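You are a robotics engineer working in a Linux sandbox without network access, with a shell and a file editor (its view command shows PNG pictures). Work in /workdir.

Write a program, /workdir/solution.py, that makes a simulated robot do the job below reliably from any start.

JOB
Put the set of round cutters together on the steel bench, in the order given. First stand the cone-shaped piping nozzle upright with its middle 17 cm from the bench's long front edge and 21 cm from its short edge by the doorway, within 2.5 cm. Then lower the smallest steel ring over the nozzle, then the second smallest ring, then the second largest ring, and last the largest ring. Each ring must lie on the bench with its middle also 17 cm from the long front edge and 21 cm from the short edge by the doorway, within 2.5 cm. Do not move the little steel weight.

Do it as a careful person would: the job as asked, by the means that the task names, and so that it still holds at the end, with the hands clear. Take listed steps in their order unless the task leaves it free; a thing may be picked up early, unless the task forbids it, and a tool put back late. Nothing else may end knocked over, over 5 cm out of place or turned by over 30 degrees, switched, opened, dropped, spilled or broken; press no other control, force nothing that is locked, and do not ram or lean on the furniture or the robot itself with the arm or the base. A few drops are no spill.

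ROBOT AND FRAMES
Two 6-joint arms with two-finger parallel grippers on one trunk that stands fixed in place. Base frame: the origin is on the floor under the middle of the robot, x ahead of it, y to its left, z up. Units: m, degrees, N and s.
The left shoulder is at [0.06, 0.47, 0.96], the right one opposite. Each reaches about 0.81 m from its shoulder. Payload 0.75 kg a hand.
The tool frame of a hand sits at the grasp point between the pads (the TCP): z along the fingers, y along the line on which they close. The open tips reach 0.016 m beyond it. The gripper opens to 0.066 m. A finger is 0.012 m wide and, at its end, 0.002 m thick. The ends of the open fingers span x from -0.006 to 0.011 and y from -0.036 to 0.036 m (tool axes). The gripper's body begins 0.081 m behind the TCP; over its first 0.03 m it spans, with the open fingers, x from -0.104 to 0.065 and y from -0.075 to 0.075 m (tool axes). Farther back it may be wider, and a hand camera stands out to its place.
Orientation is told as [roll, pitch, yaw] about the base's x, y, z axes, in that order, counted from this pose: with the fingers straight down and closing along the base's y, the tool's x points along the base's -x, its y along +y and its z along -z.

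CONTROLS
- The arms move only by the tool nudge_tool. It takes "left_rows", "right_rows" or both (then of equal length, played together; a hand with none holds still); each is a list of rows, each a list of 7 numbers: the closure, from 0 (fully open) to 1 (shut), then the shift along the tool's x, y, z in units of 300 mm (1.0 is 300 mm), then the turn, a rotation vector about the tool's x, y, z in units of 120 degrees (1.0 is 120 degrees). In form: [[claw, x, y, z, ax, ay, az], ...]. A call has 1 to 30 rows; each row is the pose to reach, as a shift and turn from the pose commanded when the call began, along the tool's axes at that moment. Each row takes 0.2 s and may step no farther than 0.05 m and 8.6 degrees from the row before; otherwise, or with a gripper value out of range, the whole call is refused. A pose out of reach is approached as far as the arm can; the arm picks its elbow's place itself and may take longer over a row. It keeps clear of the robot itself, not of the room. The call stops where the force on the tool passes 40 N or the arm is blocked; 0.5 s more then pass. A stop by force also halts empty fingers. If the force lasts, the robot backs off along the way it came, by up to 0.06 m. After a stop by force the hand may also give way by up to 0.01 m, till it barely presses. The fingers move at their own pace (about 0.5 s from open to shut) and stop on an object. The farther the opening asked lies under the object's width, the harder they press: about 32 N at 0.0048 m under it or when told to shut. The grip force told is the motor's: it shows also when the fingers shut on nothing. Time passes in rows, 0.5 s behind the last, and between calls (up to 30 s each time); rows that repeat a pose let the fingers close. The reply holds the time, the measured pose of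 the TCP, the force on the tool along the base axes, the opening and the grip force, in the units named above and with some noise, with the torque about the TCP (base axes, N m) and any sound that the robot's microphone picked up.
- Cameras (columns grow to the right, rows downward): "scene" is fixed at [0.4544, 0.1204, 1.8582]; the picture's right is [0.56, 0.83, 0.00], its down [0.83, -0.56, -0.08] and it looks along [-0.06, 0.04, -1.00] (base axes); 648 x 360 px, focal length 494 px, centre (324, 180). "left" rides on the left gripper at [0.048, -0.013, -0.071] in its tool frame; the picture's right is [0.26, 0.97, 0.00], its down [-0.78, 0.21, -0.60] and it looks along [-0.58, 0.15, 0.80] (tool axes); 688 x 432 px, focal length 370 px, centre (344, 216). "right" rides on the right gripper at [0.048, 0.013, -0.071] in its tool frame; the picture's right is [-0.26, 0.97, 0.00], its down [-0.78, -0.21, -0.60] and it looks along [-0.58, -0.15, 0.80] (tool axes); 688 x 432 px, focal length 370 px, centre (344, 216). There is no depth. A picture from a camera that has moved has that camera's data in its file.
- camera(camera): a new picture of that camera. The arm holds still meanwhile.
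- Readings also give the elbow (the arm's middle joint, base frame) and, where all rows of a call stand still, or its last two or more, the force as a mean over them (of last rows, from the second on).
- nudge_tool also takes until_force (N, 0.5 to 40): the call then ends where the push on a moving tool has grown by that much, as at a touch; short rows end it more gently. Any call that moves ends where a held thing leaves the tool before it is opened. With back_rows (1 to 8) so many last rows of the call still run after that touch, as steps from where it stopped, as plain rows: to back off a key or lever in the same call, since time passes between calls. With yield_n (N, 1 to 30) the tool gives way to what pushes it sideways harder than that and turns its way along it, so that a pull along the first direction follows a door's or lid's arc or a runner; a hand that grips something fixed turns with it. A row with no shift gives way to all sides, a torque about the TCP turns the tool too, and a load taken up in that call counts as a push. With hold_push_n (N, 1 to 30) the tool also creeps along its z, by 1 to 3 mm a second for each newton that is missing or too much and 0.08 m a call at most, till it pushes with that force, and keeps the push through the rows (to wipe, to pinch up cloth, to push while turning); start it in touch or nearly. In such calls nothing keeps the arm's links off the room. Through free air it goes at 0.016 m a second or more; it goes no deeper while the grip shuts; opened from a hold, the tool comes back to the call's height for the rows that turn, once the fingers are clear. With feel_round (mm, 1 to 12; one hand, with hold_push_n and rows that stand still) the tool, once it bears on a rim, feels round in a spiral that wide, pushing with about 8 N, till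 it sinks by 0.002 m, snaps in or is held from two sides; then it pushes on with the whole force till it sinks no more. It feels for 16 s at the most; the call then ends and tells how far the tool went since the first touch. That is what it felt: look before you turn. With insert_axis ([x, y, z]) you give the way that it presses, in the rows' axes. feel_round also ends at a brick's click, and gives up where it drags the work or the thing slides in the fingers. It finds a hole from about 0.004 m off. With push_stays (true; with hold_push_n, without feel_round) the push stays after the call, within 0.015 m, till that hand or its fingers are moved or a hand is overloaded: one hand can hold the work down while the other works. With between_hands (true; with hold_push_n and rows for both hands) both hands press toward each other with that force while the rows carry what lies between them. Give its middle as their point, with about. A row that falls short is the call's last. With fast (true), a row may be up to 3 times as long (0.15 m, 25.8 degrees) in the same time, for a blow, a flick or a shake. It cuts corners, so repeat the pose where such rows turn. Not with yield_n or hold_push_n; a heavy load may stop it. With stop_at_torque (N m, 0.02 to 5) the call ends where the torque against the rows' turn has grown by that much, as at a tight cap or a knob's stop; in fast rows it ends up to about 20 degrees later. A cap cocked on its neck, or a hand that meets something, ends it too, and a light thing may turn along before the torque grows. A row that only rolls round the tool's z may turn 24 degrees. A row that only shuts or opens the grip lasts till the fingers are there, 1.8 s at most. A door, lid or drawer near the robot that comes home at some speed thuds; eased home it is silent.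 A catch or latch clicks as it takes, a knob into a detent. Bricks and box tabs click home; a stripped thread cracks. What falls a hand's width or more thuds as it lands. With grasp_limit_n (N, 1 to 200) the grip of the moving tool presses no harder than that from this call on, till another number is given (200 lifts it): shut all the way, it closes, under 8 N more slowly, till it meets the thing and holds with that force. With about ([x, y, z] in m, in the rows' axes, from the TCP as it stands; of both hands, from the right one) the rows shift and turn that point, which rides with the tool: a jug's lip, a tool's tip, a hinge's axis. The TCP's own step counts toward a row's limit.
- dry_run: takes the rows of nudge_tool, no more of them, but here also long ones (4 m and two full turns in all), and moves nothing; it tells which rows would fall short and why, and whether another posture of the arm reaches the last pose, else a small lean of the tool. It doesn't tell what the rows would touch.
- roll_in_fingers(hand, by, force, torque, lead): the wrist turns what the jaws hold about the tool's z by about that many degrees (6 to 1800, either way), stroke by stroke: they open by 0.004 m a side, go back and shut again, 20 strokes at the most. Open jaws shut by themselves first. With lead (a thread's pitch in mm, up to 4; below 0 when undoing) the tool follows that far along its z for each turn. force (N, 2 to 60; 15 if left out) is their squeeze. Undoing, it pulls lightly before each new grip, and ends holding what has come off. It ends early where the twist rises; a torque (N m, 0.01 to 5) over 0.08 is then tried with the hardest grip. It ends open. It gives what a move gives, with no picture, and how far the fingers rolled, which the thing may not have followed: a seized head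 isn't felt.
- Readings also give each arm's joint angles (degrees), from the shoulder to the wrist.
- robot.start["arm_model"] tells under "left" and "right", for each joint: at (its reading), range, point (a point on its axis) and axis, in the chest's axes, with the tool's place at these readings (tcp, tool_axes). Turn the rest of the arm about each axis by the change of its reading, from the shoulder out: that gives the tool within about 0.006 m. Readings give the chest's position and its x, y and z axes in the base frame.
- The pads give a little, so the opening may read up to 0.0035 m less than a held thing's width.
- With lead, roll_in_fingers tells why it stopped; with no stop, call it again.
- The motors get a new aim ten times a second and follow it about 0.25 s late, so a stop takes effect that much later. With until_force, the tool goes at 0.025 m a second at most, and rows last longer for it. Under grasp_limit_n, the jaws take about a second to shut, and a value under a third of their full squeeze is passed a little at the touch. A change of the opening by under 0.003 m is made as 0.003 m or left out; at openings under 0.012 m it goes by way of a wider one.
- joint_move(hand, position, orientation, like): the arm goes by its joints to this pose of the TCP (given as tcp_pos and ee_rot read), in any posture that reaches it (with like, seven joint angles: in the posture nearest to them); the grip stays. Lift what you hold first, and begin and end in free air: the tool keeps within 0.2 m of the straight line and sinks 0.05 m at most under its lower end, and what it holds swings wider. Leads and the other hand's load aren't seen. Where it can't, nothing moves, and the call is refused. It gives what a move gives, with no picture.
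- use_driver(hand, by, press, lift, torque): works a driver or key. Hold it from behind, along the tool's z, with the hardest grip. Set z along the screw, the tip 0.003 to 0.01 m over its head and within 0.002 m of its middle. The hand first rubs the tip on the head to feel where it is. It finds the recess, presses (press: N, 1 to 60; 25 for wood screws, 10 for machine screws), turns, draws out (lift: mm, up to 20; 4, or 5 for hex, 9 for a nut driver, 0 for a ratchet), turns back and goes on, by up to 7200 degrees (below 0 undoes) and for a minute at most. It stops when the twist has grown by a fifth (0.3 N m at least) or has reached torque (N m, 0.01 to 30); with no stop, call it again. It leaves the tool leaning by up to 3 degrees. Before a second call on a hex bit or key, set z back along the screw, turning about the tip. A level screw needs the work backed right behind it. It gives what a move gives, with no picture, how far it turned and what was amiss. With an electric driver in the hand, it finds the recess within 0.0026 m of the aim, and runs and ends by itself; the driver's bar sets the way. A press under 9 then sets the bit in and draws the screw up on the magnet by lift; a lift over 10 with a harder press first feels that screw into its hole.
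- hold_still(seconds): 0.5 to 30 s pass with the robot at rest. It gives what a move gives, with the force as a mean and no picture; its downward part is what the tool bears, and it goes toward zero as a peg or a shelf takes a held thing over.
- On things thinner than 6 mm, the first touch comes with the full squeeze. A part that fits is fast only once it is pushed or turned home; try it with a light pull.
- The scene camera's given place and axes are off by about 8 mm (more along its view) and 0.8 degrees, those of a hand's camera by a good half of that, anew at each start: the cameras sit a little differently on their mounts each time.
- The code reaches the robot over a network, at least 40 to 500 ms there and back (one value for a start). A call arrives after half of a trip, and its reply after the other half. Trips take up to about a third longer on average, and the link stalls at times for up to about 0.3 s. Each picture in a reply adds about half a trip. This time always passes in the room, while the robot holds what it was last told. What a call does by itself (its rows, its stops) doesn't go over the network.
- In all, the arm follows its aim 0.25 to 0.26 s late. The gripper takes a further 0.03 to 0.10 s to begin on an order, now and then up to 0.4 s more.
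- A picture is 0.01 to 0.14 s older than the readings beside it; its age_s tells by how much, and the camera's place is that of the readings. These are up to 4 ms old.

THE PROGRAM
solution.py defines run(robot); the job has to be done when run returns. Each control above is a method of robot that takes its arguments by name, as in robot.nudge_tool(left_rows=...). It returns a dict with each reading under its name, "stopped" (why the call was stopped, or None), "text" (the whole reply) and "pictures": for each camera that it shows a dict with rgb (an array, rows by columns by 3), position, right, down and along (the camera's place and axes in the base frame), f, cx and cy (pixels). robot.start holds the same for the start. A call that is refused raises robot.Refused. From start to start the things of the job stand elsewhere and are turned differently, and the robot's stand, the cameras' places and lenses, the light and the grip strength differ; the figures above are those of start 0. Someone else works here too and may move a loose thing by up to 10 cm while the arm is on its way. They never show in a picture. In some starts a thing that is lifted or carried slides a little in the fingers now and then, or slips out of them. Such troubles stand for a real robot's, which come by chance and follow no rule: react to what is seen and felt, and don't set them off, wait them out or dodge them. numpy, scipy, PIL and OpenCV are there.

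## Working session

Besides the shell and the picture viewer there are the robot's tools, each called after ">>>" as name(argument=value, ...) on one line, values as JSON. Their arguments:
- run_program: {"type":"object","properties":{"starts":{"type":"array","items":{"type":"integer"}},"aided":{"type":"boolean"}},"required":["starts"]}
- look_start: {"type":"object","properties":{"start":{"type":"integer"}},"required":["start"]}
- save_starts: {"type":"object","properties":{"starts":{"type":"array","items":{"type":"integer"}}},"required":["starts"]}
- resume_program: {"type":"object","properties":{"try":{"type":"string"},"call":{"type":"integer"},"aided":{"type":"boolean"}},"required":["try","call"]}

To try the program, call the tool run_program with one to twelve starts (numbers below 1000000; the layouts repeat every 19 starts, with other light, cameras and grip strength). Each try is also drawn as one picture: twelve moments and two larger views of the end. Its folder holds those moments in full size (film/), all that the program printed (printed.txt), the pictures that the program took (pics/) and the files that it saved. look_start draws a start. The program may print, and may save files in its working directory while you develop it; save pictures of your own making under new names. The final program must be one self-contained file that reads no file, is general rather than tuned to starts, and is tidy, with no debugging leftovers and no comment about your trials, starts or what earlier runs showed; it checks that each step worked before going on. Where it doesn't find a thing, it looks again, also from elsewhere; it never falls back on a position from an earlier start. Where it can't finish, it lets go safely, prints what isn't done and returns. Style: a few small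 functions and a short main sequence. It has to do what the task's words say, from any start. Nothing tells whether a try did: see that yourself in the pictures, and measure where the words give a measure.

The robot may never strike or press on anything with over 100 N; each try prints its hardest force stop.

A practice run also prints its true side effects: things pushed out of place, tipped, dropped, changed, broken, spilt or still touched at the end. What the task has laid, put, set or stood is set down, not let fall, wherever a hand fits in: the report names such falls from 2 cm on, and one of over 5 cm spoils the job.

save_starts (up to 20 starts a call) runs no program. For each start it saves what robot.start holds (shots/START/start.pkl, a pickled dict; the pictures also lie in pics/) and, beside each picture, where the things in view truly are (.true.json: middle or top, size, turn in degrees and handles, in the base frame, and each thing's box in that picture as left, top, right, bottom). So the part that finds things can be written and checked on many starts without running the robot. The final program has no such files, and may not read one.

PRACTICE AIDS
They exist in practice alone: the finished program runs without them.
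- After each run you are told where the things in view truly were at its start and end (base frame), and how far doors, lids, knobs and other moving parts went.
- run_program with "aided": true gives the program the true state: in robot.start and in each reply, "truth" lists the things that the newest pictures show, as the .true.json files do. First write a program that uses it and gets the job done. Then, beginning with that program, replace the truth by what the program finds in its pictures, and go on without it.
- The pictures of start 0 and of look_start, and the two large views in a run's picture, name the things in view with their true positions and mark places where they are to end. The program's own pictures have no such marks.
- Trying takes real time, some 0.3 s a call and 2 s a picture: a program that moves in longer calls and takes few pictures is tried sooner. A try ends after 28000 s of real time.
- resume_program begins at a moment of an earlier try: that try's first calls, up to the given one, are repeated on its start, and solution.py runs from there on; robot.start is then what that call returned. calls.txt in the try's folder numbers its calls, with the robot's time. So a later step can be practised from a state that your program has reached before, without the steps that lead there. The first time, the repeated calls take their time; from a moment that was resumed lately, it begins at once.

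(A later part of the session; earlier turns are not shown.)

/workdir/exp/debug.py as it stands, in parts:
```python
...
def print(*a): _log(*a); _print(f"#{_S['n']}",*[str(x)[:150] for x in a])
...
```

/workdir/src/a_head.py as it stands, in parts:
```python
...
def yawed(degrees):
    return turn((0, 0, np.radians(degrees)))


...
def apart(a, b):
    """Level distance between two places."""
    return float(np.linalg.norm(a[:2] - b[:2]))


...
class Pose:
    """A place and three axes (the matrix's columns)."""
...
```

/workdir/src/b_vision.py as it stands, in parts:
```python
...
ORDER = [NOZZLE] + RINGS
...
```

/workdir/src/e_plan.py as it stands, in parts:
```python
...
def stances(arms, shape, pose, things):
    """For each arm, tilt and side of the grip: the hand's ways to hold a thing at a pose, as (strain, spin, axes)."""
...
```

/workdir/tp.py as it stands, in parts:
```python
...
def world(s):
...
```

```bash
cd /workdir && ls runs | tail -30 && cat mk.sh tp.py tp3.py exp/debug.py && for s in 71 81 73 77 82; do echo == $s; cat runs/037_start$s/printed.txt; done
```

```text
034_start32
035_start31
035_start33
035_start34
035_start35
035_start36
036_start60
036_start61
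036_start62
036_start63
036_start64
036_start65
036_start66
036_start67
036_start68
036_start69
036_start70
036_start71
037_start71
037_start72
037_start73
037_start74
037_start75
037_start76
037_start77
037_start78
037_start79
037_start80
037_start81
037_start82
#!/bin/sh
cd /workdir
if [ "$1" = final ]; then cat src/[a-g]_*.py > solution.py; else cat src/[a-g]_*.py exp/debug.py $1 > solution.py; fi
python -m py_compile solution.py && python -c "import runpy; runpy.run_path('solution.py')" && echo built
import sys,time,glob,types
from util import *
exec(''.join(open(f).read() for f in sorted(glob.glob('src/[a-e]_*.py'))))
class Rb: pass
def world(s):
    rb=Rb(); rb.start=start(s); arms=[Arm(rb,h) for h in('left','right')]
    T,c,ex,ey=layout(s); P=lambda k:np.r_[T[k]['centre'][:2],.9]
    pl={NOZZLE:P('star piping nozzle'),**{r:P('r'+r.name[:2]) for r in RINGS}}
    ex_=[(BOWL,c+ex*(np.array(P('r64')-c)@ex+.16)+ey*.39)]+([(WEIGHT,P('test weight'))] if 'test weight' in T else [])
    S=Survey.__new__(Survey); S.goal=S.nest=c+.17*ex+.21*ey
    def upd():
        S.things=list(pl.items())+ex_
        free=[p for p in (c+ex*x+ey*y for x in np.arange(.055,.4,.03) for y in np.arange(.055,.45,.03)) if .09<apart(p,S.goal)<.18 and all(apart(p,q)>sh.radius+.05 for sh,q in S.things)]
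        S.free=free[::len(free)//10+1]
    return arms,S,pl,upd
def desc(S,p):
    p.hold=hold_of(p.shape,p.tilt,p.side)
    def d(pose,axes,things):
        tool=holding(p.hold,pose,axes); q=p.arm.posture(tool.moved(.05*UP)); pts=np.vstack([o.skin(Pose(x)) for o,x in things]+[UP])
        return 'r%+.0f e%.0f c%.0f'%(q[5],q[2],1000*clearance(tool,hand_parts(gape(p.shape)),pts))
    ax=p.hold.inverse().axes; tl=np.degrees(np.arctan2(ax[0,2],-ax[2,2]))
    return '| %s %s%+.0f%s %.1f [%s][%s]%s '%(p.shape.name[:2],p.arm.side[0],tl,'' if not is_wide(p.shape) else '+-'[int(p.side=={'left':-1,'right':1}[p.arm.side])],p.strain,d(p.start,p.taking,S.others(p.shape,p.start.place)),d(p.end,p.putting,S.others(p.shape,p.start.place,not p.nests)),'' if p.nests else ' STAGE%.0f'%lean(p.end.axes))+''.join('W%.0f '%(1000*(off_path(x,p.start.place,p.end.place)-p.shape.radius-.01)) for o,x in S.things if o is WEIGHT and off_path(x,p.start.place,p.end.place)<.08)
def one(s):
    arms,S,pl,upd=world(s); out=f'{s:2d} '; t=time.time()
    for shp in ORDER:
        for k in range(2):
            upd(); p=plan_move(arms,S,shp,Pose(pl[shp]),False,[]); out+=desc(S,p)
            pl[shp]=S.nest if p.nests else p.end.place
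            if p.nests: break
    return out+'%.0fs'%(time.time()-t)
if __name__=='__main__':
    from multiprocessing import Pool
    with Pool(2) as p:
        for o in p.imap(one,[int(a) for a in sys.argv[1:]] or range(19)): print(o,flush=True)
from tp import *
def one(a):
    s,k=a; rng=np.random.default_rng(100*s+k)
    arms,S,pl,upd=world(s); t=time.time()
    p0=pl[NOZZLE].copy()
    while True:
        x=(S.goal if k%2 else p0+(S.goal-p0)*rng.uniform())+np.r_[rng.normal(size=2)*.04,0]
        if all(apart(x,pl[r])>r.radius+.022 for r in RINGS): break
    pose=NOZZLE.resting(x,101,rng.uniform(0,360)); out=f'{s:2d}/{k} reach {[round(apart(x,a.shoulder),2) for a in arms]} foot {[round((bearing(pose.axes[:,2])-a.heading(x))%360-180) for a in arms]}'
    for n in range(5):
        pl[NOZZLE]=below(NOZZLE.middle(pose)); upd()
        try: p=plan_move(arms,S,NOZZLE,pose,False,[])
        except Trouble as e: out+=' FAIL'; break
        out+=desc(S,p); pose=p.end
        if p.nests: break
    return out+' %.0fs'%(time.time()-t)
if __name__=='__main__':
    from multiprocessing import Pool
    with Pool(2) as p:
        for o in p.imap(one,[(s,k) for k in eval(sys.argv[1]) for s in (eval(sys.argv[2]) if sys.argv[2:] else range(19))]): print(o,flush=True)


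# ---- development only
import pickle, time, sys
np.set_printoptions(precision=1,suppress=True,linewidth=200)
_S=dict(joints=[],n=0,log=[],scene=[],t=time.time(),truth={},f=None)
_find,_send,_move,_look,_run,_survey,_plan=find,Arm.send,Arm.move,Arm.look,run,Job.survey,plan_move
_print=print
def _log(*a): _print(*a,file=_S['f'],flush=True)
def print(*a): _log(*a); _print(f"#{_S['n']}",*[str(x)[:150] for x in a])
def _nm(s): return getattr(s,'name',None) or 'Nest'+'+'.join(x.name[:2] for x,_ in getattr(s,'parts',[]))
def _by(k):
    f=sys._getframe(k)
    while f.f_code.co_name in('sight','sighting','<genexpr>','<listcomp>','settle','travel','views_of'): f=f.f_back
    return f.f_code.co_name
def _key(o): return 'r%d'%round(max(o['size'][:2])*1000) if o['name']=='pastry ring' else o['name']
def _err(a,pa,b,pb):
    T={_key(o):o for o in _S.get('last') or []}; A,B=T.get('r'+a.name[:2]),T.get('r'+b.name[:2])
    if not(A and B): return ''
    t=(np.array(A['centre'])-B['centre'])*1000
    return 'TRUE %s ERR %s tilt %.0f'%(t-[0,0,30],(a.middle(pa)-b.middle(pb))*1000-t,A['tilt'])
def find(view,shape,guess,doubt,tries=8):
    r=_find(view,shape,guess,doubt,tries)
    if hasattr(view,'n'):
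        g=guess.gap_to(r.pose); by=_by(2)
        if by[:4]!='seek' or r.score>.25: _log(f'   pic{view.n} {_nm(shape)} sup {r.support:.2f} share {r.share:.2f} d',g[:3]*1000,np.degrees(g[3:]),'lean %.0f'%lean(r.pose.axes),by)
        P=lambda p:(p.place,p.axes)
        _S['log'][view.n]['fits'].append(dict(shape=[(_nm(s),P(a)) for s,a in shape.parts] if isinstance(shape,Nest) else _nm(shape),guess=P(guess),doubt=doubt,pose=P(r.pose),support=r.support,share=r.share,score=r.score,screens=[(_nm(s),P(a)) for s,a in view.screens],by=by))
        if by=='follow_nest':
            h=view.screens[-1][1]; o=shape.parts[0][0] if isinstance(shape,Nest) else shape; _log('      foot',(h.place-r.pose.carry(UP*o.height))*1000,'askew %.1f'%lean(r.pose.axes.T@h.axes),_err(view.screens[-1][0],h,o,r.pose))
    return r
def _note(reading):
    for o in reading.get('truth') or []:
        _S['truth']['r%d'%round(max(o['size'][:2])*1000) if o['name']=='pastry ring' else o['name']]=o
def look(self):
    v=_look(self); v.n=len(_S['log'])
    _S['log'].append(dict(rgb=cv2.imencode('.jpg',v.rgb,[1,98])[1] if 0 else cv2.imencode('.png',v.rgb)[1],camera=(v.camera.place,v.camera.axes),f=v.focal,centre=v.centre,tool=(self.tool.place,self.tool.axes),opening=self.opening,side=self.side,fits=[],truth=_S.get('last'),call=_S['n']))
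    return v
def send(self,aims,**k):
    try: _send(self,aims,**k)
    except Trouble: _log('   STOP in',_by(3),self.reading['stopped'],self.read('wrist_force')); raise
    _note(self.reading)
def move(self,*poses,**k):
    q0=self.posture(self.told); o0=self.posture(self.aim)
    _move(self,*poses,**k); q=self.posture(self.told)
    _S['joints'].append(dict(side=self.side,q0=q0,o0=o0,q=q,o=self.posture(self.aim),w=self.posture(self.twisted(poses[-1],-1)),n=len(poses),by=sys._getframe(1).f_code.co_name,reach=apart(poses[-1].place,self.shoulder),claw=self.claw,F=self.read('wrist_force')))
    g=poses[-1].gap_to(self.tool); R=yawed(self.heading(poses[-1].place))
    _log(f" #{_S['n']} {self.side[0]} {_by(2)} z{(poses[-1].place[2]-BENCH_Z)*1000:.0f} err",g[:3]@R*1000,'%.1f'%np.degrees(np.linalg.norm(g[3:])),'F',(self.read('wrist_force')@R).round().astype(int),'o%.1f'%(self.opening*1000))
def _surv(self):
    s=_survey(self); _S['job']=self
    _log('SURVEY goal',s.goal[:2]*1000,'nest off',(s.nest-s.goal)[:2]*1000,{r.name[:2]:(p[:2]*1000).round().astype(int).tolist() for r,p in s.rings.items()},[(p[:2]*1000).round().astype(int).tolist() for p in s.small],'t',int(time.time()-_S['t']),'call',_S['n'])
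    return s
def plan_move(*a,**k):
    p=_plan(*a,**k)
    print('PLAN %s %s %+.0f/%d s%.1f%s'%(p.shape.name[:6],p.arm.side[0],p.tilt,p.side,p.strain,'' if p.nests else ' ASIDE')+(' lean %.0f>%.0f'%(lean(p.start.axes),lean(p.end.axes)) if lean(p.start.axes)>1 else ''))
    _log('   ',p.start.place*1000,p.end.place[:2]*1000,'offset',p.arm.offset*1000,'twist',np.degrees(p.arm.twist)); return p
_thread=Carry.thread
def thread(self,rim,found):
    r=_thread(self,rim,found); print('THREAD',self.shape.name[:2],r,(self.pose.place-rim.place)*1000); return r
Carry.thread=thread
Arm.send,Arm.move,Arm.look,Job.survey=send,move,look,_surv
def run(robot):
    _S['f']=open('log.txt','w'); robot0=robot
    class R:
        def __getattr__(self,k):
            a=getattr(robot0,k)
            if k not in('nudge_tool','camera','joint_move','hold_still'): return a
            def call(**kw):
                _S['n']+=1; r=a(**kw)
                if k=='camera':
                    _S['last']=r.get('truth'); _note(r)
                    if kw['camera']=='scene': _S['scene'].append(r['pictures']['scene'])
                if k=='joint_move': _log('   joint_move',kw['hand'],r['stopped'],r[kw['hand']+'_joint angles'])
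                return r
            return call
    try: _run(R())
    finally:
        pickle.dump(_S['log'],open('data.pkl','wb')); pickle.dump(_S['joints'],open('joints.pkl','wb'));  print('real',int(time.time()-_S['t']),'pics',len(_S['log']))
== 71
Trouble: the nozzle is no longer where it was
Trouble: the nozzle is out of reach
Trouble: the nozzle is out of reach
Trouble: the nozzle is out of reach
Trouble: the nozzle is out of reach
Trouble: the nozzle is out of reach
Trouble: the nozzle is not where it seemed to be
Trouble: the nozzle is not where it seemed to be
Trouble: the nozzle is out of reach
Trouble: the nozzle is out of reach
Trouble: the nozzle is out of reach
Trouble: the nozzle is not where it seemed to be
Trouble: the nozzle is not where it seemed to be
Trouble: the nozzle is not where it seemed to be
Not done. Not seen in place: nozzle, 44 mm ring, 54 mm ring, 64 mm ring, 74 mm ring.
== 81
Trouble: the 44 mm ring is no longer where it was
Trouble: the 44 mm ring is out of reach
Trouble: the 44 mm ring is out of reach
Trouble: the 44 mm ring is out of reach
Trouble: the 44 mm ring is not where it seemed to be
Trouble: the 44 mm ring is not where it seemed to be
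Trouble: the 44 mm ring is out of reach
Trouble: the 44 mm ring is not where it seemed to be
Trouble: the 44 mm ring is not where it seemed to be
Trouble: the 44 mm ring is out of reach
Not done. Not seen in place: 44 mm ring, 54 mm ring, 64 mm ring, 74 mm ring.
== 73
Trouble: the fingers did not get the nozzle
Trouble: the fingers did not get the nozzle
Done.
== 77
Trouble: the 74 mm ring is not in its place
Done.
== 82
Trouble: the right arm stopped in row 4 (right hand): the force on the tool passed its limit at 40 N (the readings are from after the stop); the commanded pose is now the measured one
Done.
```

```bash
cd /workdir && export OMP_NUM_THREADS=1 OPENBLAS_NUM_THREADS=1 && cat util.py tmv.py meas.py && grep -l "no longer\|not where" runs/03[3-7]*/printed.txt && cat > /tmp/r.py <<'E'
import sys; sys.path.insert(0,'/workdir')
from tp import *
for s in range(19):
    arms,S,pl,upd=world(s)
    print(s,[ (k.name[:2], round(min(apart(p,a.shoulder) for a in arms),3)) for k,p in pl.items()],'goal',[round(apart(S.goal,a.shoulder),3) for a in arms])
arms,S,pl,upd=world(5)
for shp in ORDER:
    best=0
    for r in np.arange(.70,.82,.005):
        p=arms[1].shoulder+yawed(30)@[r,0,0]; p[2]=.9
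        w=stances(arms[1:],shp,Pose(p),[])
        if w: best=r; ww=w
    print(shp.name,best,[(k[1],k[2],round(v[0][0],1)) for k,v in ww.items()])
E
python /tmp/r.py
```

```text
import json,pickle,numpy as np,cv2
from PIL import Image
def load(path):
    d=json.load(open(path+'.json')); d={k:(np.array(v) if isinstance(v,list) else v) for k,v in d.items()}
    d['rgb']=np.array(Image.open(path+'.png').convert('RGB')); return d
def start(s): return pickle.load(open(f'shots/{s}/start.pkl','rb'))
def truth(s):
    T={}
    for c in ['left','right','scene']:
        for o in json.load(open(f'shots/{s}/pics/000_{c}.true.json'))['things']:
            n=o['name']
            if n=='pastry ring': n='r%d'%round(o['size'][0]*1000)
            T[n]=o
    return T
def proj(p,X):
    d=np.asarray(X)-p['position']; z=d@p['along']
    return np.stack([p['cx']+p['f']*(d@p['right'])/z,p['cy']+p['f']*(d@p['down'])/z],-1)
def back(p,uv,z):
    uv=np.asarray(uv,float); r=p['along']+((uv[...,0:1]-p['cx'])*p['right']+(uv[...,1:2]-p['cy'])*p['down'])/p['f']
    return p['position']+r*((z-p['position'][2])/r[...,2:3])
def save(path,im,s=1):
    if s!=1: im=cv2.resize(im,None,fx=s,fy=s,interpolation=cv2.INTER_CUBIC)
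    Image.fromarray(im).save(path)
def top(p,x0,x1,y0,y1,z,res):
    xs=np.arange(x1,x0,-res); ys=np.arange(y1,y0,-res)
    X=np.stack(np.meshgrid(xs,ys,indexing='ij')+(np.full((len(xs),len(ys)),z),),-1)
    uv=(proj(p,X)-0.5).astype(np.float32)
    return cv2.remap(p['rgb'],uv[...,0],uv[...,1],cv2.INTER_CUBIC)
def corner_of(b):
    a=np.radians(b['yaw']); ex=np.array([np.cos(a),np.sin(a)]); ey=np.array([-ex[1],ex[0]])
    c=np.array(b['top'][:2])-.4*ex-.77*ey; return c,ey,ex
CORN={0:(.212,.141,-45),1:(.212,.141,-45),2:(.25,.1,-90),3:(.177,.176,-45),4:(.25,.1,-90),5:(.318,-.106,-45),6:(.3,.15,-90),7:(.177,.106,-45),8:(.212,.141,-45),9:(.2,-.05,-90),10:(.248,.106,-45),11:(.283,.071,-45),12:(.212,.141,-45),13:(.2,-.1,-90),14:(.3,.15,-90),15:(.3,.05,0),16:(.283,.141,-45),17:(.248,.106,-45),18:(.283,.141,-45)}
def layout(s):
    T={}
    for k in range(s%19,60,19): T.update(truth(k))
    x,y,a=CORN[s%19]; a=np.radians(a); ex=np.array([np.cos(a),np.sin(a),0]); ey=np.array([-ex[1],ex[0],0]); c=np.array([x,y,.9])
    return T,c,ex,ey
from util import *
import glob,sys
exec(''.join(open(f).read() for f in sorted(glob.glob('src/[a-f]_*.py'))))
for s in sys.argv[2:]:
    fs=sorted(glob.glob(f'runs/{sys.argv[1]}_start{s}/pics/*_scene.png'))[1:]
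    c=find_corner(View(load(fs[0][:-4]))); print('start',s)
    for f in fs:
        sv=Survey(View(load(f[:-4])),c,[]); mm=lambda p:((p-sv.goal)[:2]*1000).round().astype(int).tolist()
        print('  ',f[-13:-10],{r.name[:2]:mm(sv.rings[r]) for r in RINGS if r in sv.rings},[mm(p) for p in sv.small[:2]])
import sys,re
from util import *
# usage: meas.py < pasted "start: x y x y ..." lines
for line in sys.stdin:
    s,*v=line.split(); s=int(s); v=np.array(v,float).reshape(-1,2)
    T,c,ex,ey=layout(s); g=(c+.17*ex+.21*ey)[:2]
    print(s,'goal',g.round(3),'mm off',(np.linalg.norm(v-g,axis=1)*1000).round().astype(int))
runs/034_start22/printed.txt
runs/034_start31/printed.txt
runs/035_start31/printed.txt
runs/035_start35/printed.txt
runs/036_start60/printed.txt
runs/036_start61/printed.txt
runs/036_start69/printed.txt
runs/036_start70/printed.txt
runs/036_start71/printed.txt
runs/037_start71/printed.txt
runs/037_start76/printed.txt
runs/037_start81/printed.txt
0 [('no', 0.516), ('44', 0.64), ('54', 0.52), ('64', 0.603), ('74', 0.552)] goal [0.517, 0.765]
1 [('no', 0.478), ('44', 0.573), ('54', 0.44), ('64', 0.54), ('74', 0.526)] goal [0.517, 0.765]
2 [('no', 0.669), ('44', 0.665), ('54', 0.537), ('64', 0.444), ('74', 0.451)] goal [0.672, 0.566]
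3 [('no', 0.46), ('44', 0.536), ('54', 0.449), ('64', 0.553), ('74', 0.513)] goal [0.468, 0.777]
4 [('no', 0.685), ('44', 0.654), ('54', 0.516), ('64', 0.427), ('74', 0.43)] goal [0.672, 0.566]
5 [('no', 0.721), ('44', 0.73), ('54', 0.586), ('64', 0.569), ('74', 0.497)] goal [0.76, 0.657]
6 [('no', 0.696), ('44', 0.59), ('54', 0.577), ('64', 0.499), ('74', 0.502)] goal [0.665, 0.636]
7 [('no', 0.547), ('44', 0.58), ('54', 0.473), ('64', 0.592), ('74', 0.543)] goal [0.511, 0.717]
8 [('no', 0.437), ('44', 0.57), ('54', 0.406), ('64', 0.526), ('74', 0.471)] goal [0.517, 0.766]
9 [('no', 0.571), ('44', 0.592), ('54', 0.436), ('64', 0.349), ('74', 0.345)] goal [0.774, 0.43]
10 [('no', 0.547), ('44', 0.668), ('54', 0.577), ('64', 0.66), ('74', 0.597)] goal [0.567, 0.757]
11 [('no', 0.509), ('44', 0.657), ('54', 0.53), ('64', 0.63), ('74', 0.579)] goal [0.616, 0.752]
12 [('no', 0.524), ('44', 0.62), ('54', 0.476), ('64', 0.611), ('74', 0.555)] goal [0.517, 0.765]
13 [('no', 0.518), ('44', 0.469), ('54', 0.395), ('64', 0.316), ('74', 0.309)] goal [0.818, 0.403]
14 [('no', 0.732), ('44', 0.694), ('54', 0.591), ('64', 0.509), ('74', 0.485)] goal [0.665, 0.637]
15 [('no', 0.347), ('44', 0.528), ('54', 0.503), ('64', 0.604), ('74', 0.59)] goal [0.461, 0.837]
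16 [('no', 0.5), ('44', 0.619), ('54', 0.444), ('64', 0.573), ('74', 0.512)] goal [0.577, 0.807]
17 [('no', 0.488), ('44', 0.606), ('54', 0.479), ('64', 0.577), ('74', 0.541)] goal [0.567, 0.757]
18 [('no', 0.548), ('44', 0.636), ('54', 0.488), ('64', 0.611), ('74', 0.551)] goal [0.576, 0.807]
nozzle 0.76 [(60, 0, np.float64(11.3))]
44 mm ring 0.76 [(60, 0, np.float64(11.3))]
54 mm ring 0.76 [(60, 0, np.float64(11.3))]
64 mm ring 0.77 [(60, 1, np.float64(8.8)), (60, -1, np.float64(8.8))]
74 mm ring 0.775 [(60, 1, np.float64(9.3)), (60, -1, np.float64(9.3))]
```

```bash
cd /workdir && ls runs/037_start82 runs/037_start82/pics | head -80; cat runs/037_start82/calls.txt | cut -c1-220 | head -150
```

```text
runs/037_start82:
calls.txt
film
film.png
pics
printed.txt
solution.py

runs/037_start82/pics:
000_left.json
000_left.png
000_right.json
000_right.png
000_scene.json
000_scene.png
003_scene.json
003_scene.png
006_left.json
006_left.png
011_left.json
011_left.png
017_left.json
017_left.png
032_scene.json
032_scene.png
033_scene.json
033_scene.png
036_right.json
036_right.png
041_right.json
041_right.png
047_right.json
047_right.png
058_scene.json
058_scene.png
062_right.json
062_right.png
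065_right.json
065_right.png
069_right.json
069_right.png
075_right.json
075_right.png
078_right.json
078_right.png
080_right.json
080_right.png
085_right.json
085_right.png
086_right.json
086_right.png
092_right.json
092_right.png
107_scene.json
107_scene.png
111_right.json
111_right.png
113_right.json
113_right.png
118_right.json
118_right.png
124_right.json
124_right.png
126_right.json
126_right.png
128_right.json
128_right.png
135_right.json
135_right.png
145_right.json
145_right.png
149_scene.json
149_scene.png
153_right.json
153_right.png
155_right.json
155_right.png
159_right.json
159_right.png
165_right.json
1 2.2 s joint_move
2 3.8 s joint_move
3 3.9 s camera
4 21.5 s nudge_tool
5 21.6 s camera
6 24.3 s nudge_tool
7 27.7 s nudge_tool
8 29.1 s nudge_tool
9 29.1 s camera
10 31.1 s nudge_tool
11 34.3 s nudge_tool
12 35.9 s nudge_tool
13 38.8 s nudge_tool
14 38.9 s camera
15 40.8 s nudge_tool
16 42.1 s nudge_tool
17 43.5 s nudge_tool
18 44.9 s nudge_tool
19 46.2 s nudge_tool
20 47.6 s nudge_tool
21 49.1 s nudge_tool
22 50.9 s nudge_tool
23 52.5 s nudge_tool
24 57.9 s nudge_tool
25 57.9 s camera
26 64.2 s camera
27 74.2 s nudge_tool
28 74.3 s camera
29 77.7 s nudge_tool
30 80.5 s nudge_tool
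31 81.8 s nudge_tool
32 81.9 s camera
33 83.8 s nudge_tool
34 86.8 s nudge_tool
35 88.3 s nudge_tool
36 89.9 s nudge_tool
37 90.0 s camera
38 91.9 s nudge_tool
39 93.3 s nudge_tool
40 94.6 s nudge_tool
41 96.2 s nudge_tool
42 97.9 s nudge_tool
43 100.3 s nudge_tool
44 105.1 s nudge_tool
45 105.2 s camera
46 118.4 s nudge_tool
47 123.6 s nudge_tool
48 123.6 s camera
49 127.3 s nudge_tool
50 127.4 s camera
51 129.5 s nudge_tool
52 132.6 s nudge_tool
53 134.0 s nudge_tool
54 134.1 s camera
55 135.7 s nudge_tool
56 137.3 s nudge_tool
57 138.8 s nudge_tool
58 140.8 s nudge_tool
59 140.9 s camera
60 143.5 s nudge_tool
61 143.6 s camera
62 145.6 s nudge_tool
63 145.7 s camera
64 147.7 s nudge_tool
65 149.1 s nudge_tool
66 151.3 s nudge_tool
67 151.3 s camera
68 152.1 s camera
69 154.1 s nudge_tool
70 155.5 s nudge_tool
71 156.8 s nudge_tool
72 159.8 s nudge_tool
73 159.9 s camera
74 161.9 s nudge_tool
75 165.7 s nudge_tool
76 167.0 s nudge_tool
77 168.4 s nudge_tool
78 169.7 s nudge_tool
79 171.1 s nudge_tool
80 172.7 s nudge_tool
81 174.4 s nudge_tool
82 176.6 s nudge_tool
83 183.2 s nudge_tool
84 188.6 s nudge_tool
85 189.4 s joint_move
86 189.4 s camera
87 203.2 s nudge_tool
88 208.3 s nudge_tool
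89 208.4 s camera
90 211.9 s nudge_tool
91 212.0 s camera
92 213.9 s nudge_tool
93 217.1 s nudge_tool
94 218.4 s nudge_tool
95 218.5 s camera
96 220.4 s nudge_tool
97 221.9 s nudge_tool
98 223.5 s nudge_tool
99 225.5 s nudge_tool
100 225.5 s camera
101 228.3 s nudge_tool
102 228.4 s camera
103 230.3 s nudge_tool
104 230.3 s camera
105 232.4 s nudge_tool
106 233.8 s nudge_tool
107 235.1 s nudge_tool
108 236.5 s nudge_tool
109 237.7 s nudge_tool
110 237.7 s camera
111 239.5 s nudge_tool
112 240.8 s nudge_tool
113 242.2 s nudge_tool
114 243.5 s nudge_tool
115 245.1 s nudge_tool
116 246.9 s nudge_tool
117 249.2 s nudge_tool
118 251.8 s nudge_tool
119 251.9 s camera
120 264.1 s nudge_tool
121 268.9 s nudge_tool
122 269.0 s camera
123 282.3 s nudge_tool
124 284.1 s nudge_tool
125 284.1 s camera
126 288.1 s nudge_tool
127 288.1 s camera
128 289.9 s nudge_tool
129 293.5 s nudge_tool
130 294.7 s nudge_tool
131 294.7 s camera
132 296.4 s nudge_tool
133 298.0 s nudge_tool
134 299.6 s nudge_tool
135 302.7 s nudge_tool
136 302.8 s camera
137 305.8 s nudge_tool
138 305.9 s camera
139 307.9 s nudge_tool
140 309.3 s nudge_tool
141 310.5 s nudge_tool
142 310.5 s camera
143 312.5 s nudge_tool
144 313.9 s nudge_tool
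145 315.3 s nudge_tool
146 316.6 s nudge_tool
147 318.0 s nudge_tool
148 318.0 s camera
149 319.9 s nudge_tool
150 321.3 s nudge_tool
```

```bash
cd /workdir && cat mont.py; ls runs/037_start82/pics/*.png | xargs -n1 basename | tr '\n' ' '; ls runs/037_start82/film; python mont.py runs/037_start82 3 62 65 69 75 78 80 85 86 92
```

```text
import sys,glob
from util import *
run=sys.argv[1]; ims=[]; cols=int(sys.argv[2])
for a in sys.argv[3:]:
    f=glob.glob(f'runs/{run}/pics/{int(a):03d}_*.png')[-1]; p=load(f[:-4]); im=p['rgb']
    if 'scene' in f:
        im=top(p,.25,.25+.432*1.2,-.42,-.42+.688*1.2,.915,.0012)[:432,:688]
    im=cv2.resize(im,(688,432)).copy(); cv2.putText(im,f.split('/')[-1][:-4],(5,20),0,.7,(255,255,0),2); ims.append(im)
while len(ims)%cols: ims.append(ims[0]*0)
save('pics/a.png',np.vstack([np.hstack(ims[i:i+cols]) for i in range(0,len(ims),cols)]))
000_left.png 000_right.png 000_scene.png 003_scene.png 006_left.png 011_left.png 017_left.png 032_scene.png 033_scene.png 036_right.png 041_right.png 047_right.png 058_scene.png 062_right.png 065_right.png 069_right.png 075_right.png 078_right.png 080_right.png 085_right.png 086_right.png 092_right.png 107_scene.png 111_right.png 113_right.png 118_right.png 124_right.png 126_right.png 128_right.png 135_right.png 145_right.png 149_scene.png 153_right.png 155_right.png 159_right.png 165_right.png 167_right.png 171_right.png 178_right.png 187_right.png 191_scene.png 193_right.png 195_right.png 201_right.png 208_right.png 210_right.png 215_right.png 221_right.png 226_right.png 229_scene.png 231_right.png 233_right.png 238_right.png 243_right.png 245_right.png 250_right.png 256_right.png 261_right.png 263_scene.png 265_right.png 00_0s.png
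01_34s.png
02_58s.png
03_87s.png
04_105s.png
05_144s.png
06_183s.png
07_225s.png
08_269s.png
09_344s.png
10_410s.png
11_490s.pngTraceback (most recent call last):
  File "/workdir/mont.py", line 5, in <module>
    f=glob.glob(f'runs/{run}/pics/{int(a):03d}_*.png')[-1]; p=load(f[:-4]); im=p['rgb']
      ~~~~~~~~~~~~~~~~~~~~~~~~~~~~~~~~~~~~~~~~~~~~~~~~^^^^
IndexError: list index out of range
```

View /workdir/pics/a.png

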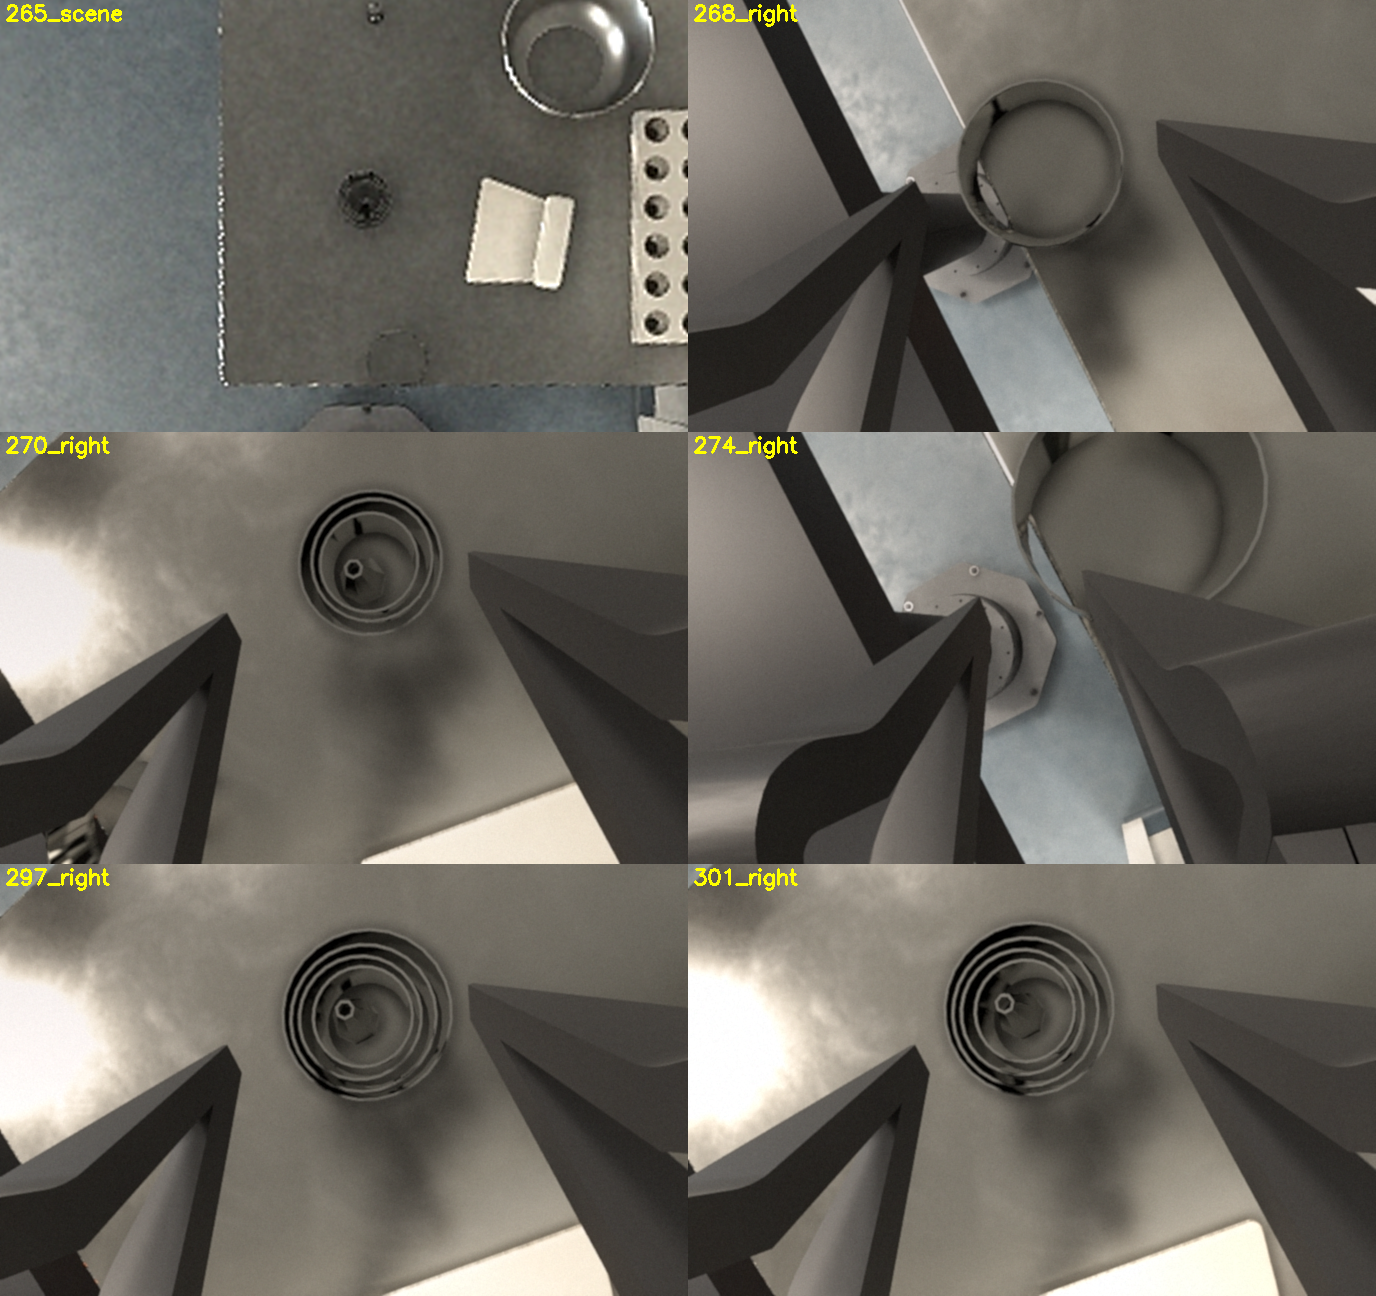

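```bash
cd /workdir && python mont.py 037_start82 3 62 65 69 75 78 80 85 86 92
```

```text
(no output)
```

View /workdir/pics/a.png

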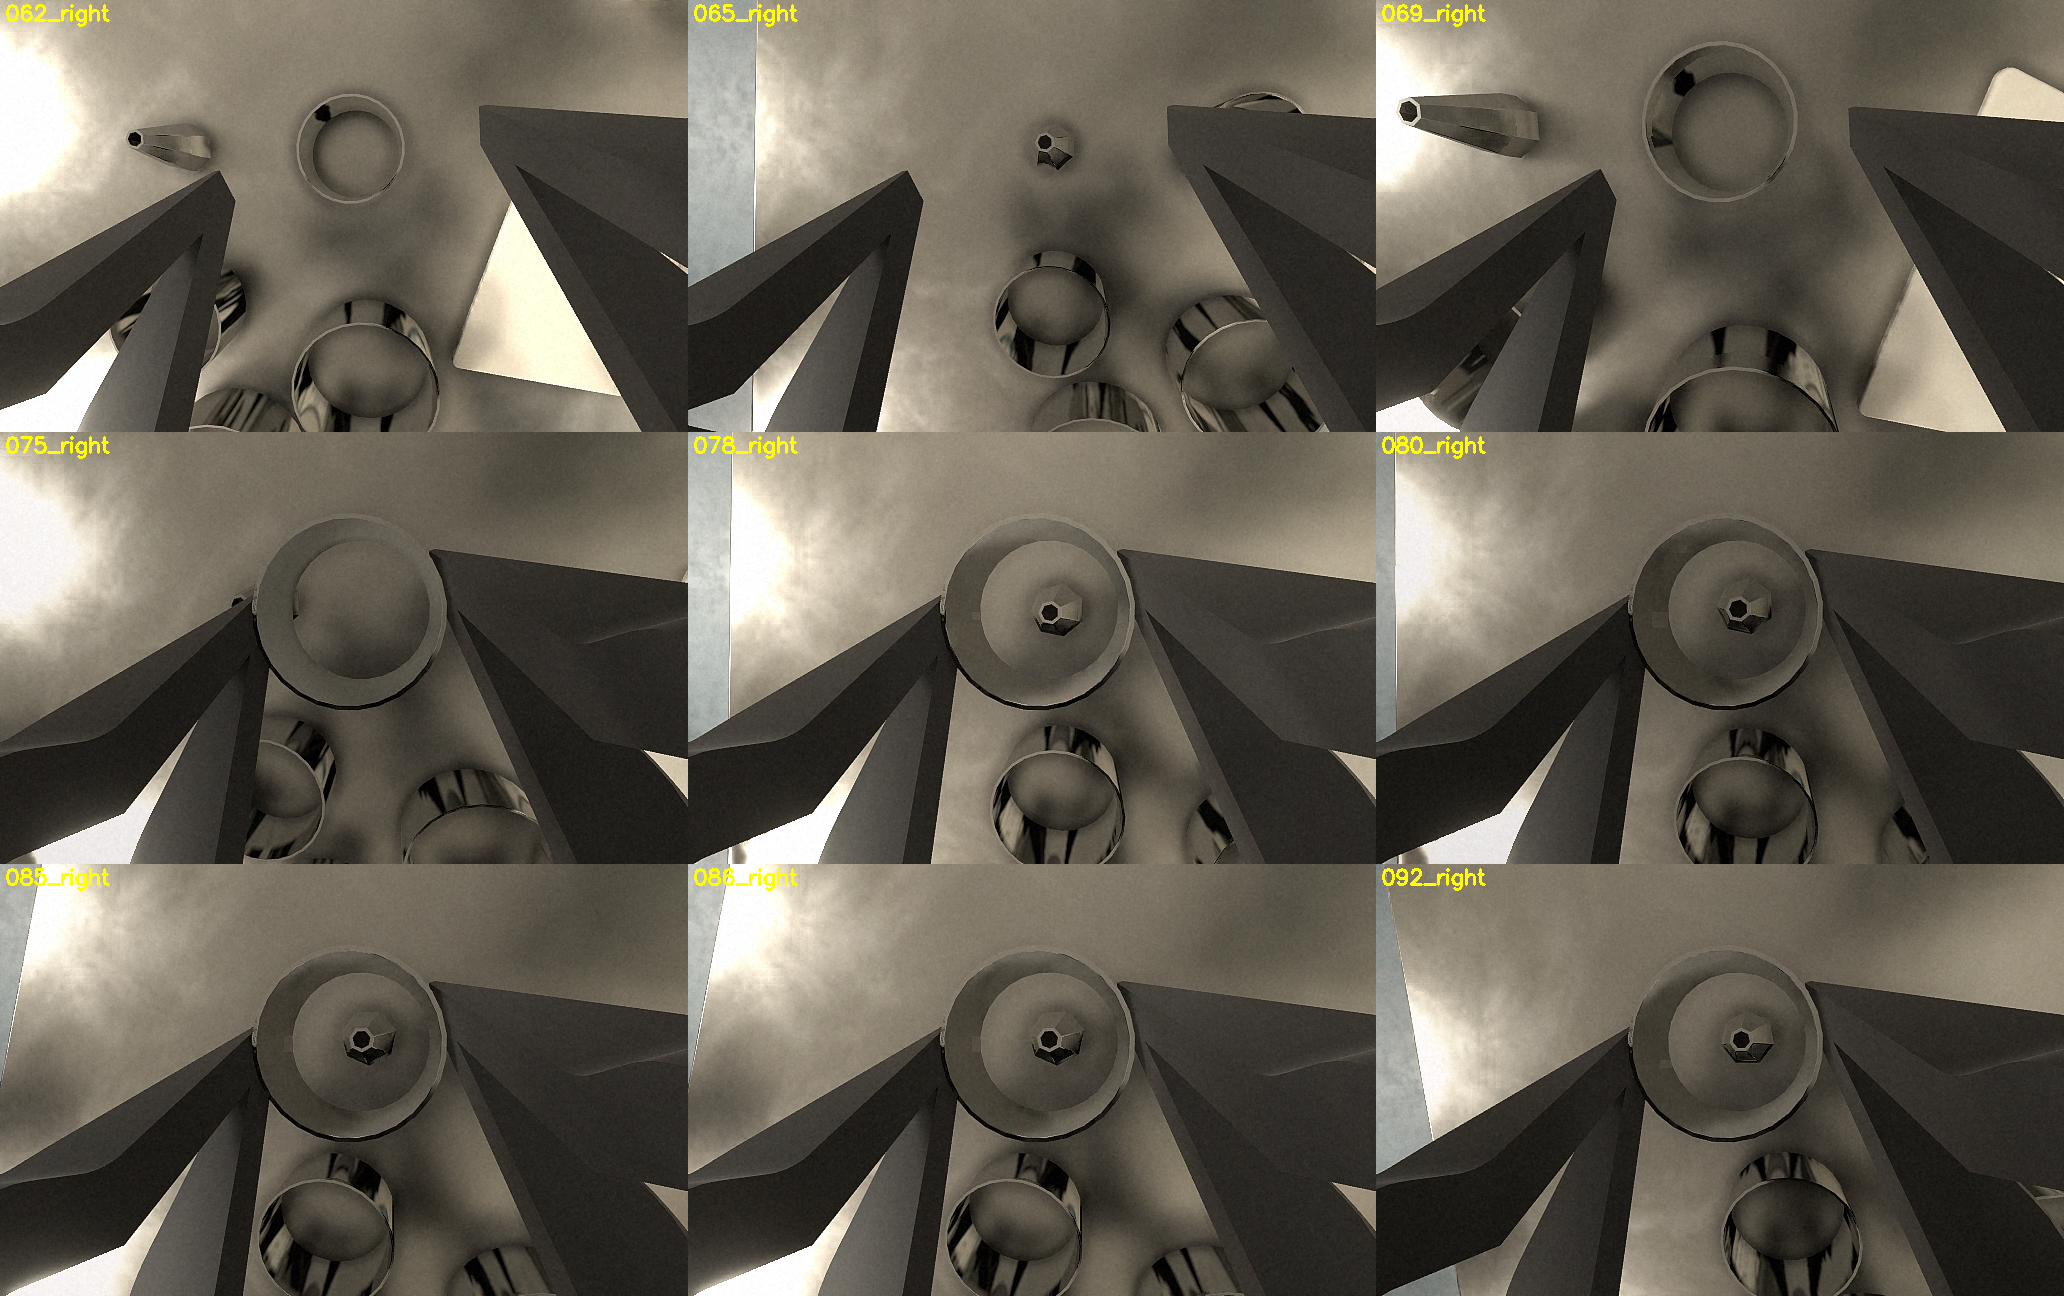

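```bash
cd /workdir && ./mk.sh
```

```text
built
```

>>> run_program(starts=[82,73], aided=true)

```text
start 82: the program ran to its end; ended at 481 s after 220 calls; force stops 0; side effects: none; picture: runs/038_start82/film.png
truly, at the start (base frame, m): star piping nozzle middle [0.594, 0.023, 0.921], turned -39.0 degrees; pastry ring middle [0.522, -0.103, 0.915], turned 144.0 degrees; pastry ring middle [0.434, -0.031, 0.915], turned 10.0 degrees; pastry ring middle [0.42, -0.124, 0.915], turned -90.0 degrees; pastry ring middle [0.355, -0.064, 0.915], turned -90.0 degrees; bench scraper middle [0.481, -0.23, 0.911], turned -100.0 degrees; dome bonbon mould middle [0.49, -0.434, 0.912], turned 180.0 degrees; mixing bowl middle [0.69, -0.284, 0.938], turned 180.0 degrees
truly, at the end (base frame, m): star piping nozzle middle [0.513, -0.019, 0.921], turned -81.0 degrees; pastry ring middle [0.513, -0.014, 0.915], turned 153.0 degrees; pastry ring middle [0.513, -0.012, 0.915], turned 40.0 degrees; pastry ring middle [0.513, -0.012, 0.915], turned -131.0 degrees; pastry ring middle [0.512, -0.012, 0.915], turned -96.0 degrees; dome bonbon mould middle [0.49, -0.434, 0.912], turned 180.0 degrees; bench scraper middle [0.481, -0.23, 0.911], turned -100.0 degrees; rubber spatula middle [0.557, -0.583, 0.906], turned -176.0 degrees; turner middle [0.58, -0.583, 1.266], turned 90.0 degrees
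#3 PLAN nozzle l +45/0 s4.3
#23 PLAN nozzle r +30/0 s2.3
#44 PLAN 44 mm  r -30/0 s1.8
#47 PLAN 44 mm  r +40/0 s6.2 ASIDE
#50 PLAN 44 mm  r +40/0 s4.0 ASIDE
#71 PLAN 44 mm  r -30/0 s2.0
#95 THREAD 44 True [ -1.2  -0.4 -21.2]
#108 PLAN 54 mm  r -30/0 s7.3
#135 THREAD 54 True [  0.6   0.6 -18.5]
#146 PLAN 64 mm  r -35/-1 s2.2
#171 THREAD 64 True [  0.5  -0.5 -16.8]
#178 PLAN 74 mm  r -35/-1 s1.8
#199 THREAD 74 False [-0.   0.3 -0.3]
#210 THREAD 74 True [  0.3   0.3 -17.2]
#220 Done.
#220 real 1539 pics 46

start 73: the program ran to its end; ended at 432 s after 203 calls; force stops 0; side effects: none; picture: runs/038_start73/film.png
truly, at the start (base frame, m): star piping nozzle middle [0.54, 0.332, 0.921], turned -115.0 degrees; pastry ring middle [0.635, 0.242, 0.915], turned 17.0 degrees; pastry ring middle [0.414, 0.202, 0.915], turned -129.0 degrees; pastry ring middle [0.496, 0.098, 0.915], turned -45.0 degrees; pastry ring middle [0.408, 0.094, 0.915], turned -45.0 degrees; bench scraper middle [0.614, 0.066, 0.911], turned -55.0 degrees
truly, at the end (base frame, m): star piping nozzle middle [0.555, 0.167, 0.921], turned -145.0 degrees; pastry ring middle [0.555, 0.167, 0.915], turned -3.0 degrees; pastry ring middle [0.556, 0.168, 0.915], turned -148.0 degrees; pastry ring middle [0.557, 0.168, 0.915], turned -36.0 degrees; pastry ring middle [0.559, 0.168, 0.915], turned -36.0 degrees
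#3 PLAN nozzle l +20/0 s0.4
#23 PLAN nozzle l +20/0 s0.4
#34 Trouble: the fingers did not get the nozzle
#36 PLAN nozzle l +15/0 s1.1
#59 PLAN 44 mm  l -30/0 s1.6
#83 THREAD 44 True [ -0.4  -0.1 -19.7]
#94 PLAN 54 mm  l -25/0 s1.3
#120 THREAD 54 True [  0.2   0.6 -22.8]
#130 PLAN 64 mm  l -25/1 s1.0
#156 THREAD 64 True [ -0.4  -0.3 -19.8]
#164 PLAN 74 mm  l -20/1 s0.8
#190 THREAD 74 True [  0.8  -0.4 -16.4]
#203 Done.
#203 real 1344 pics 41
```

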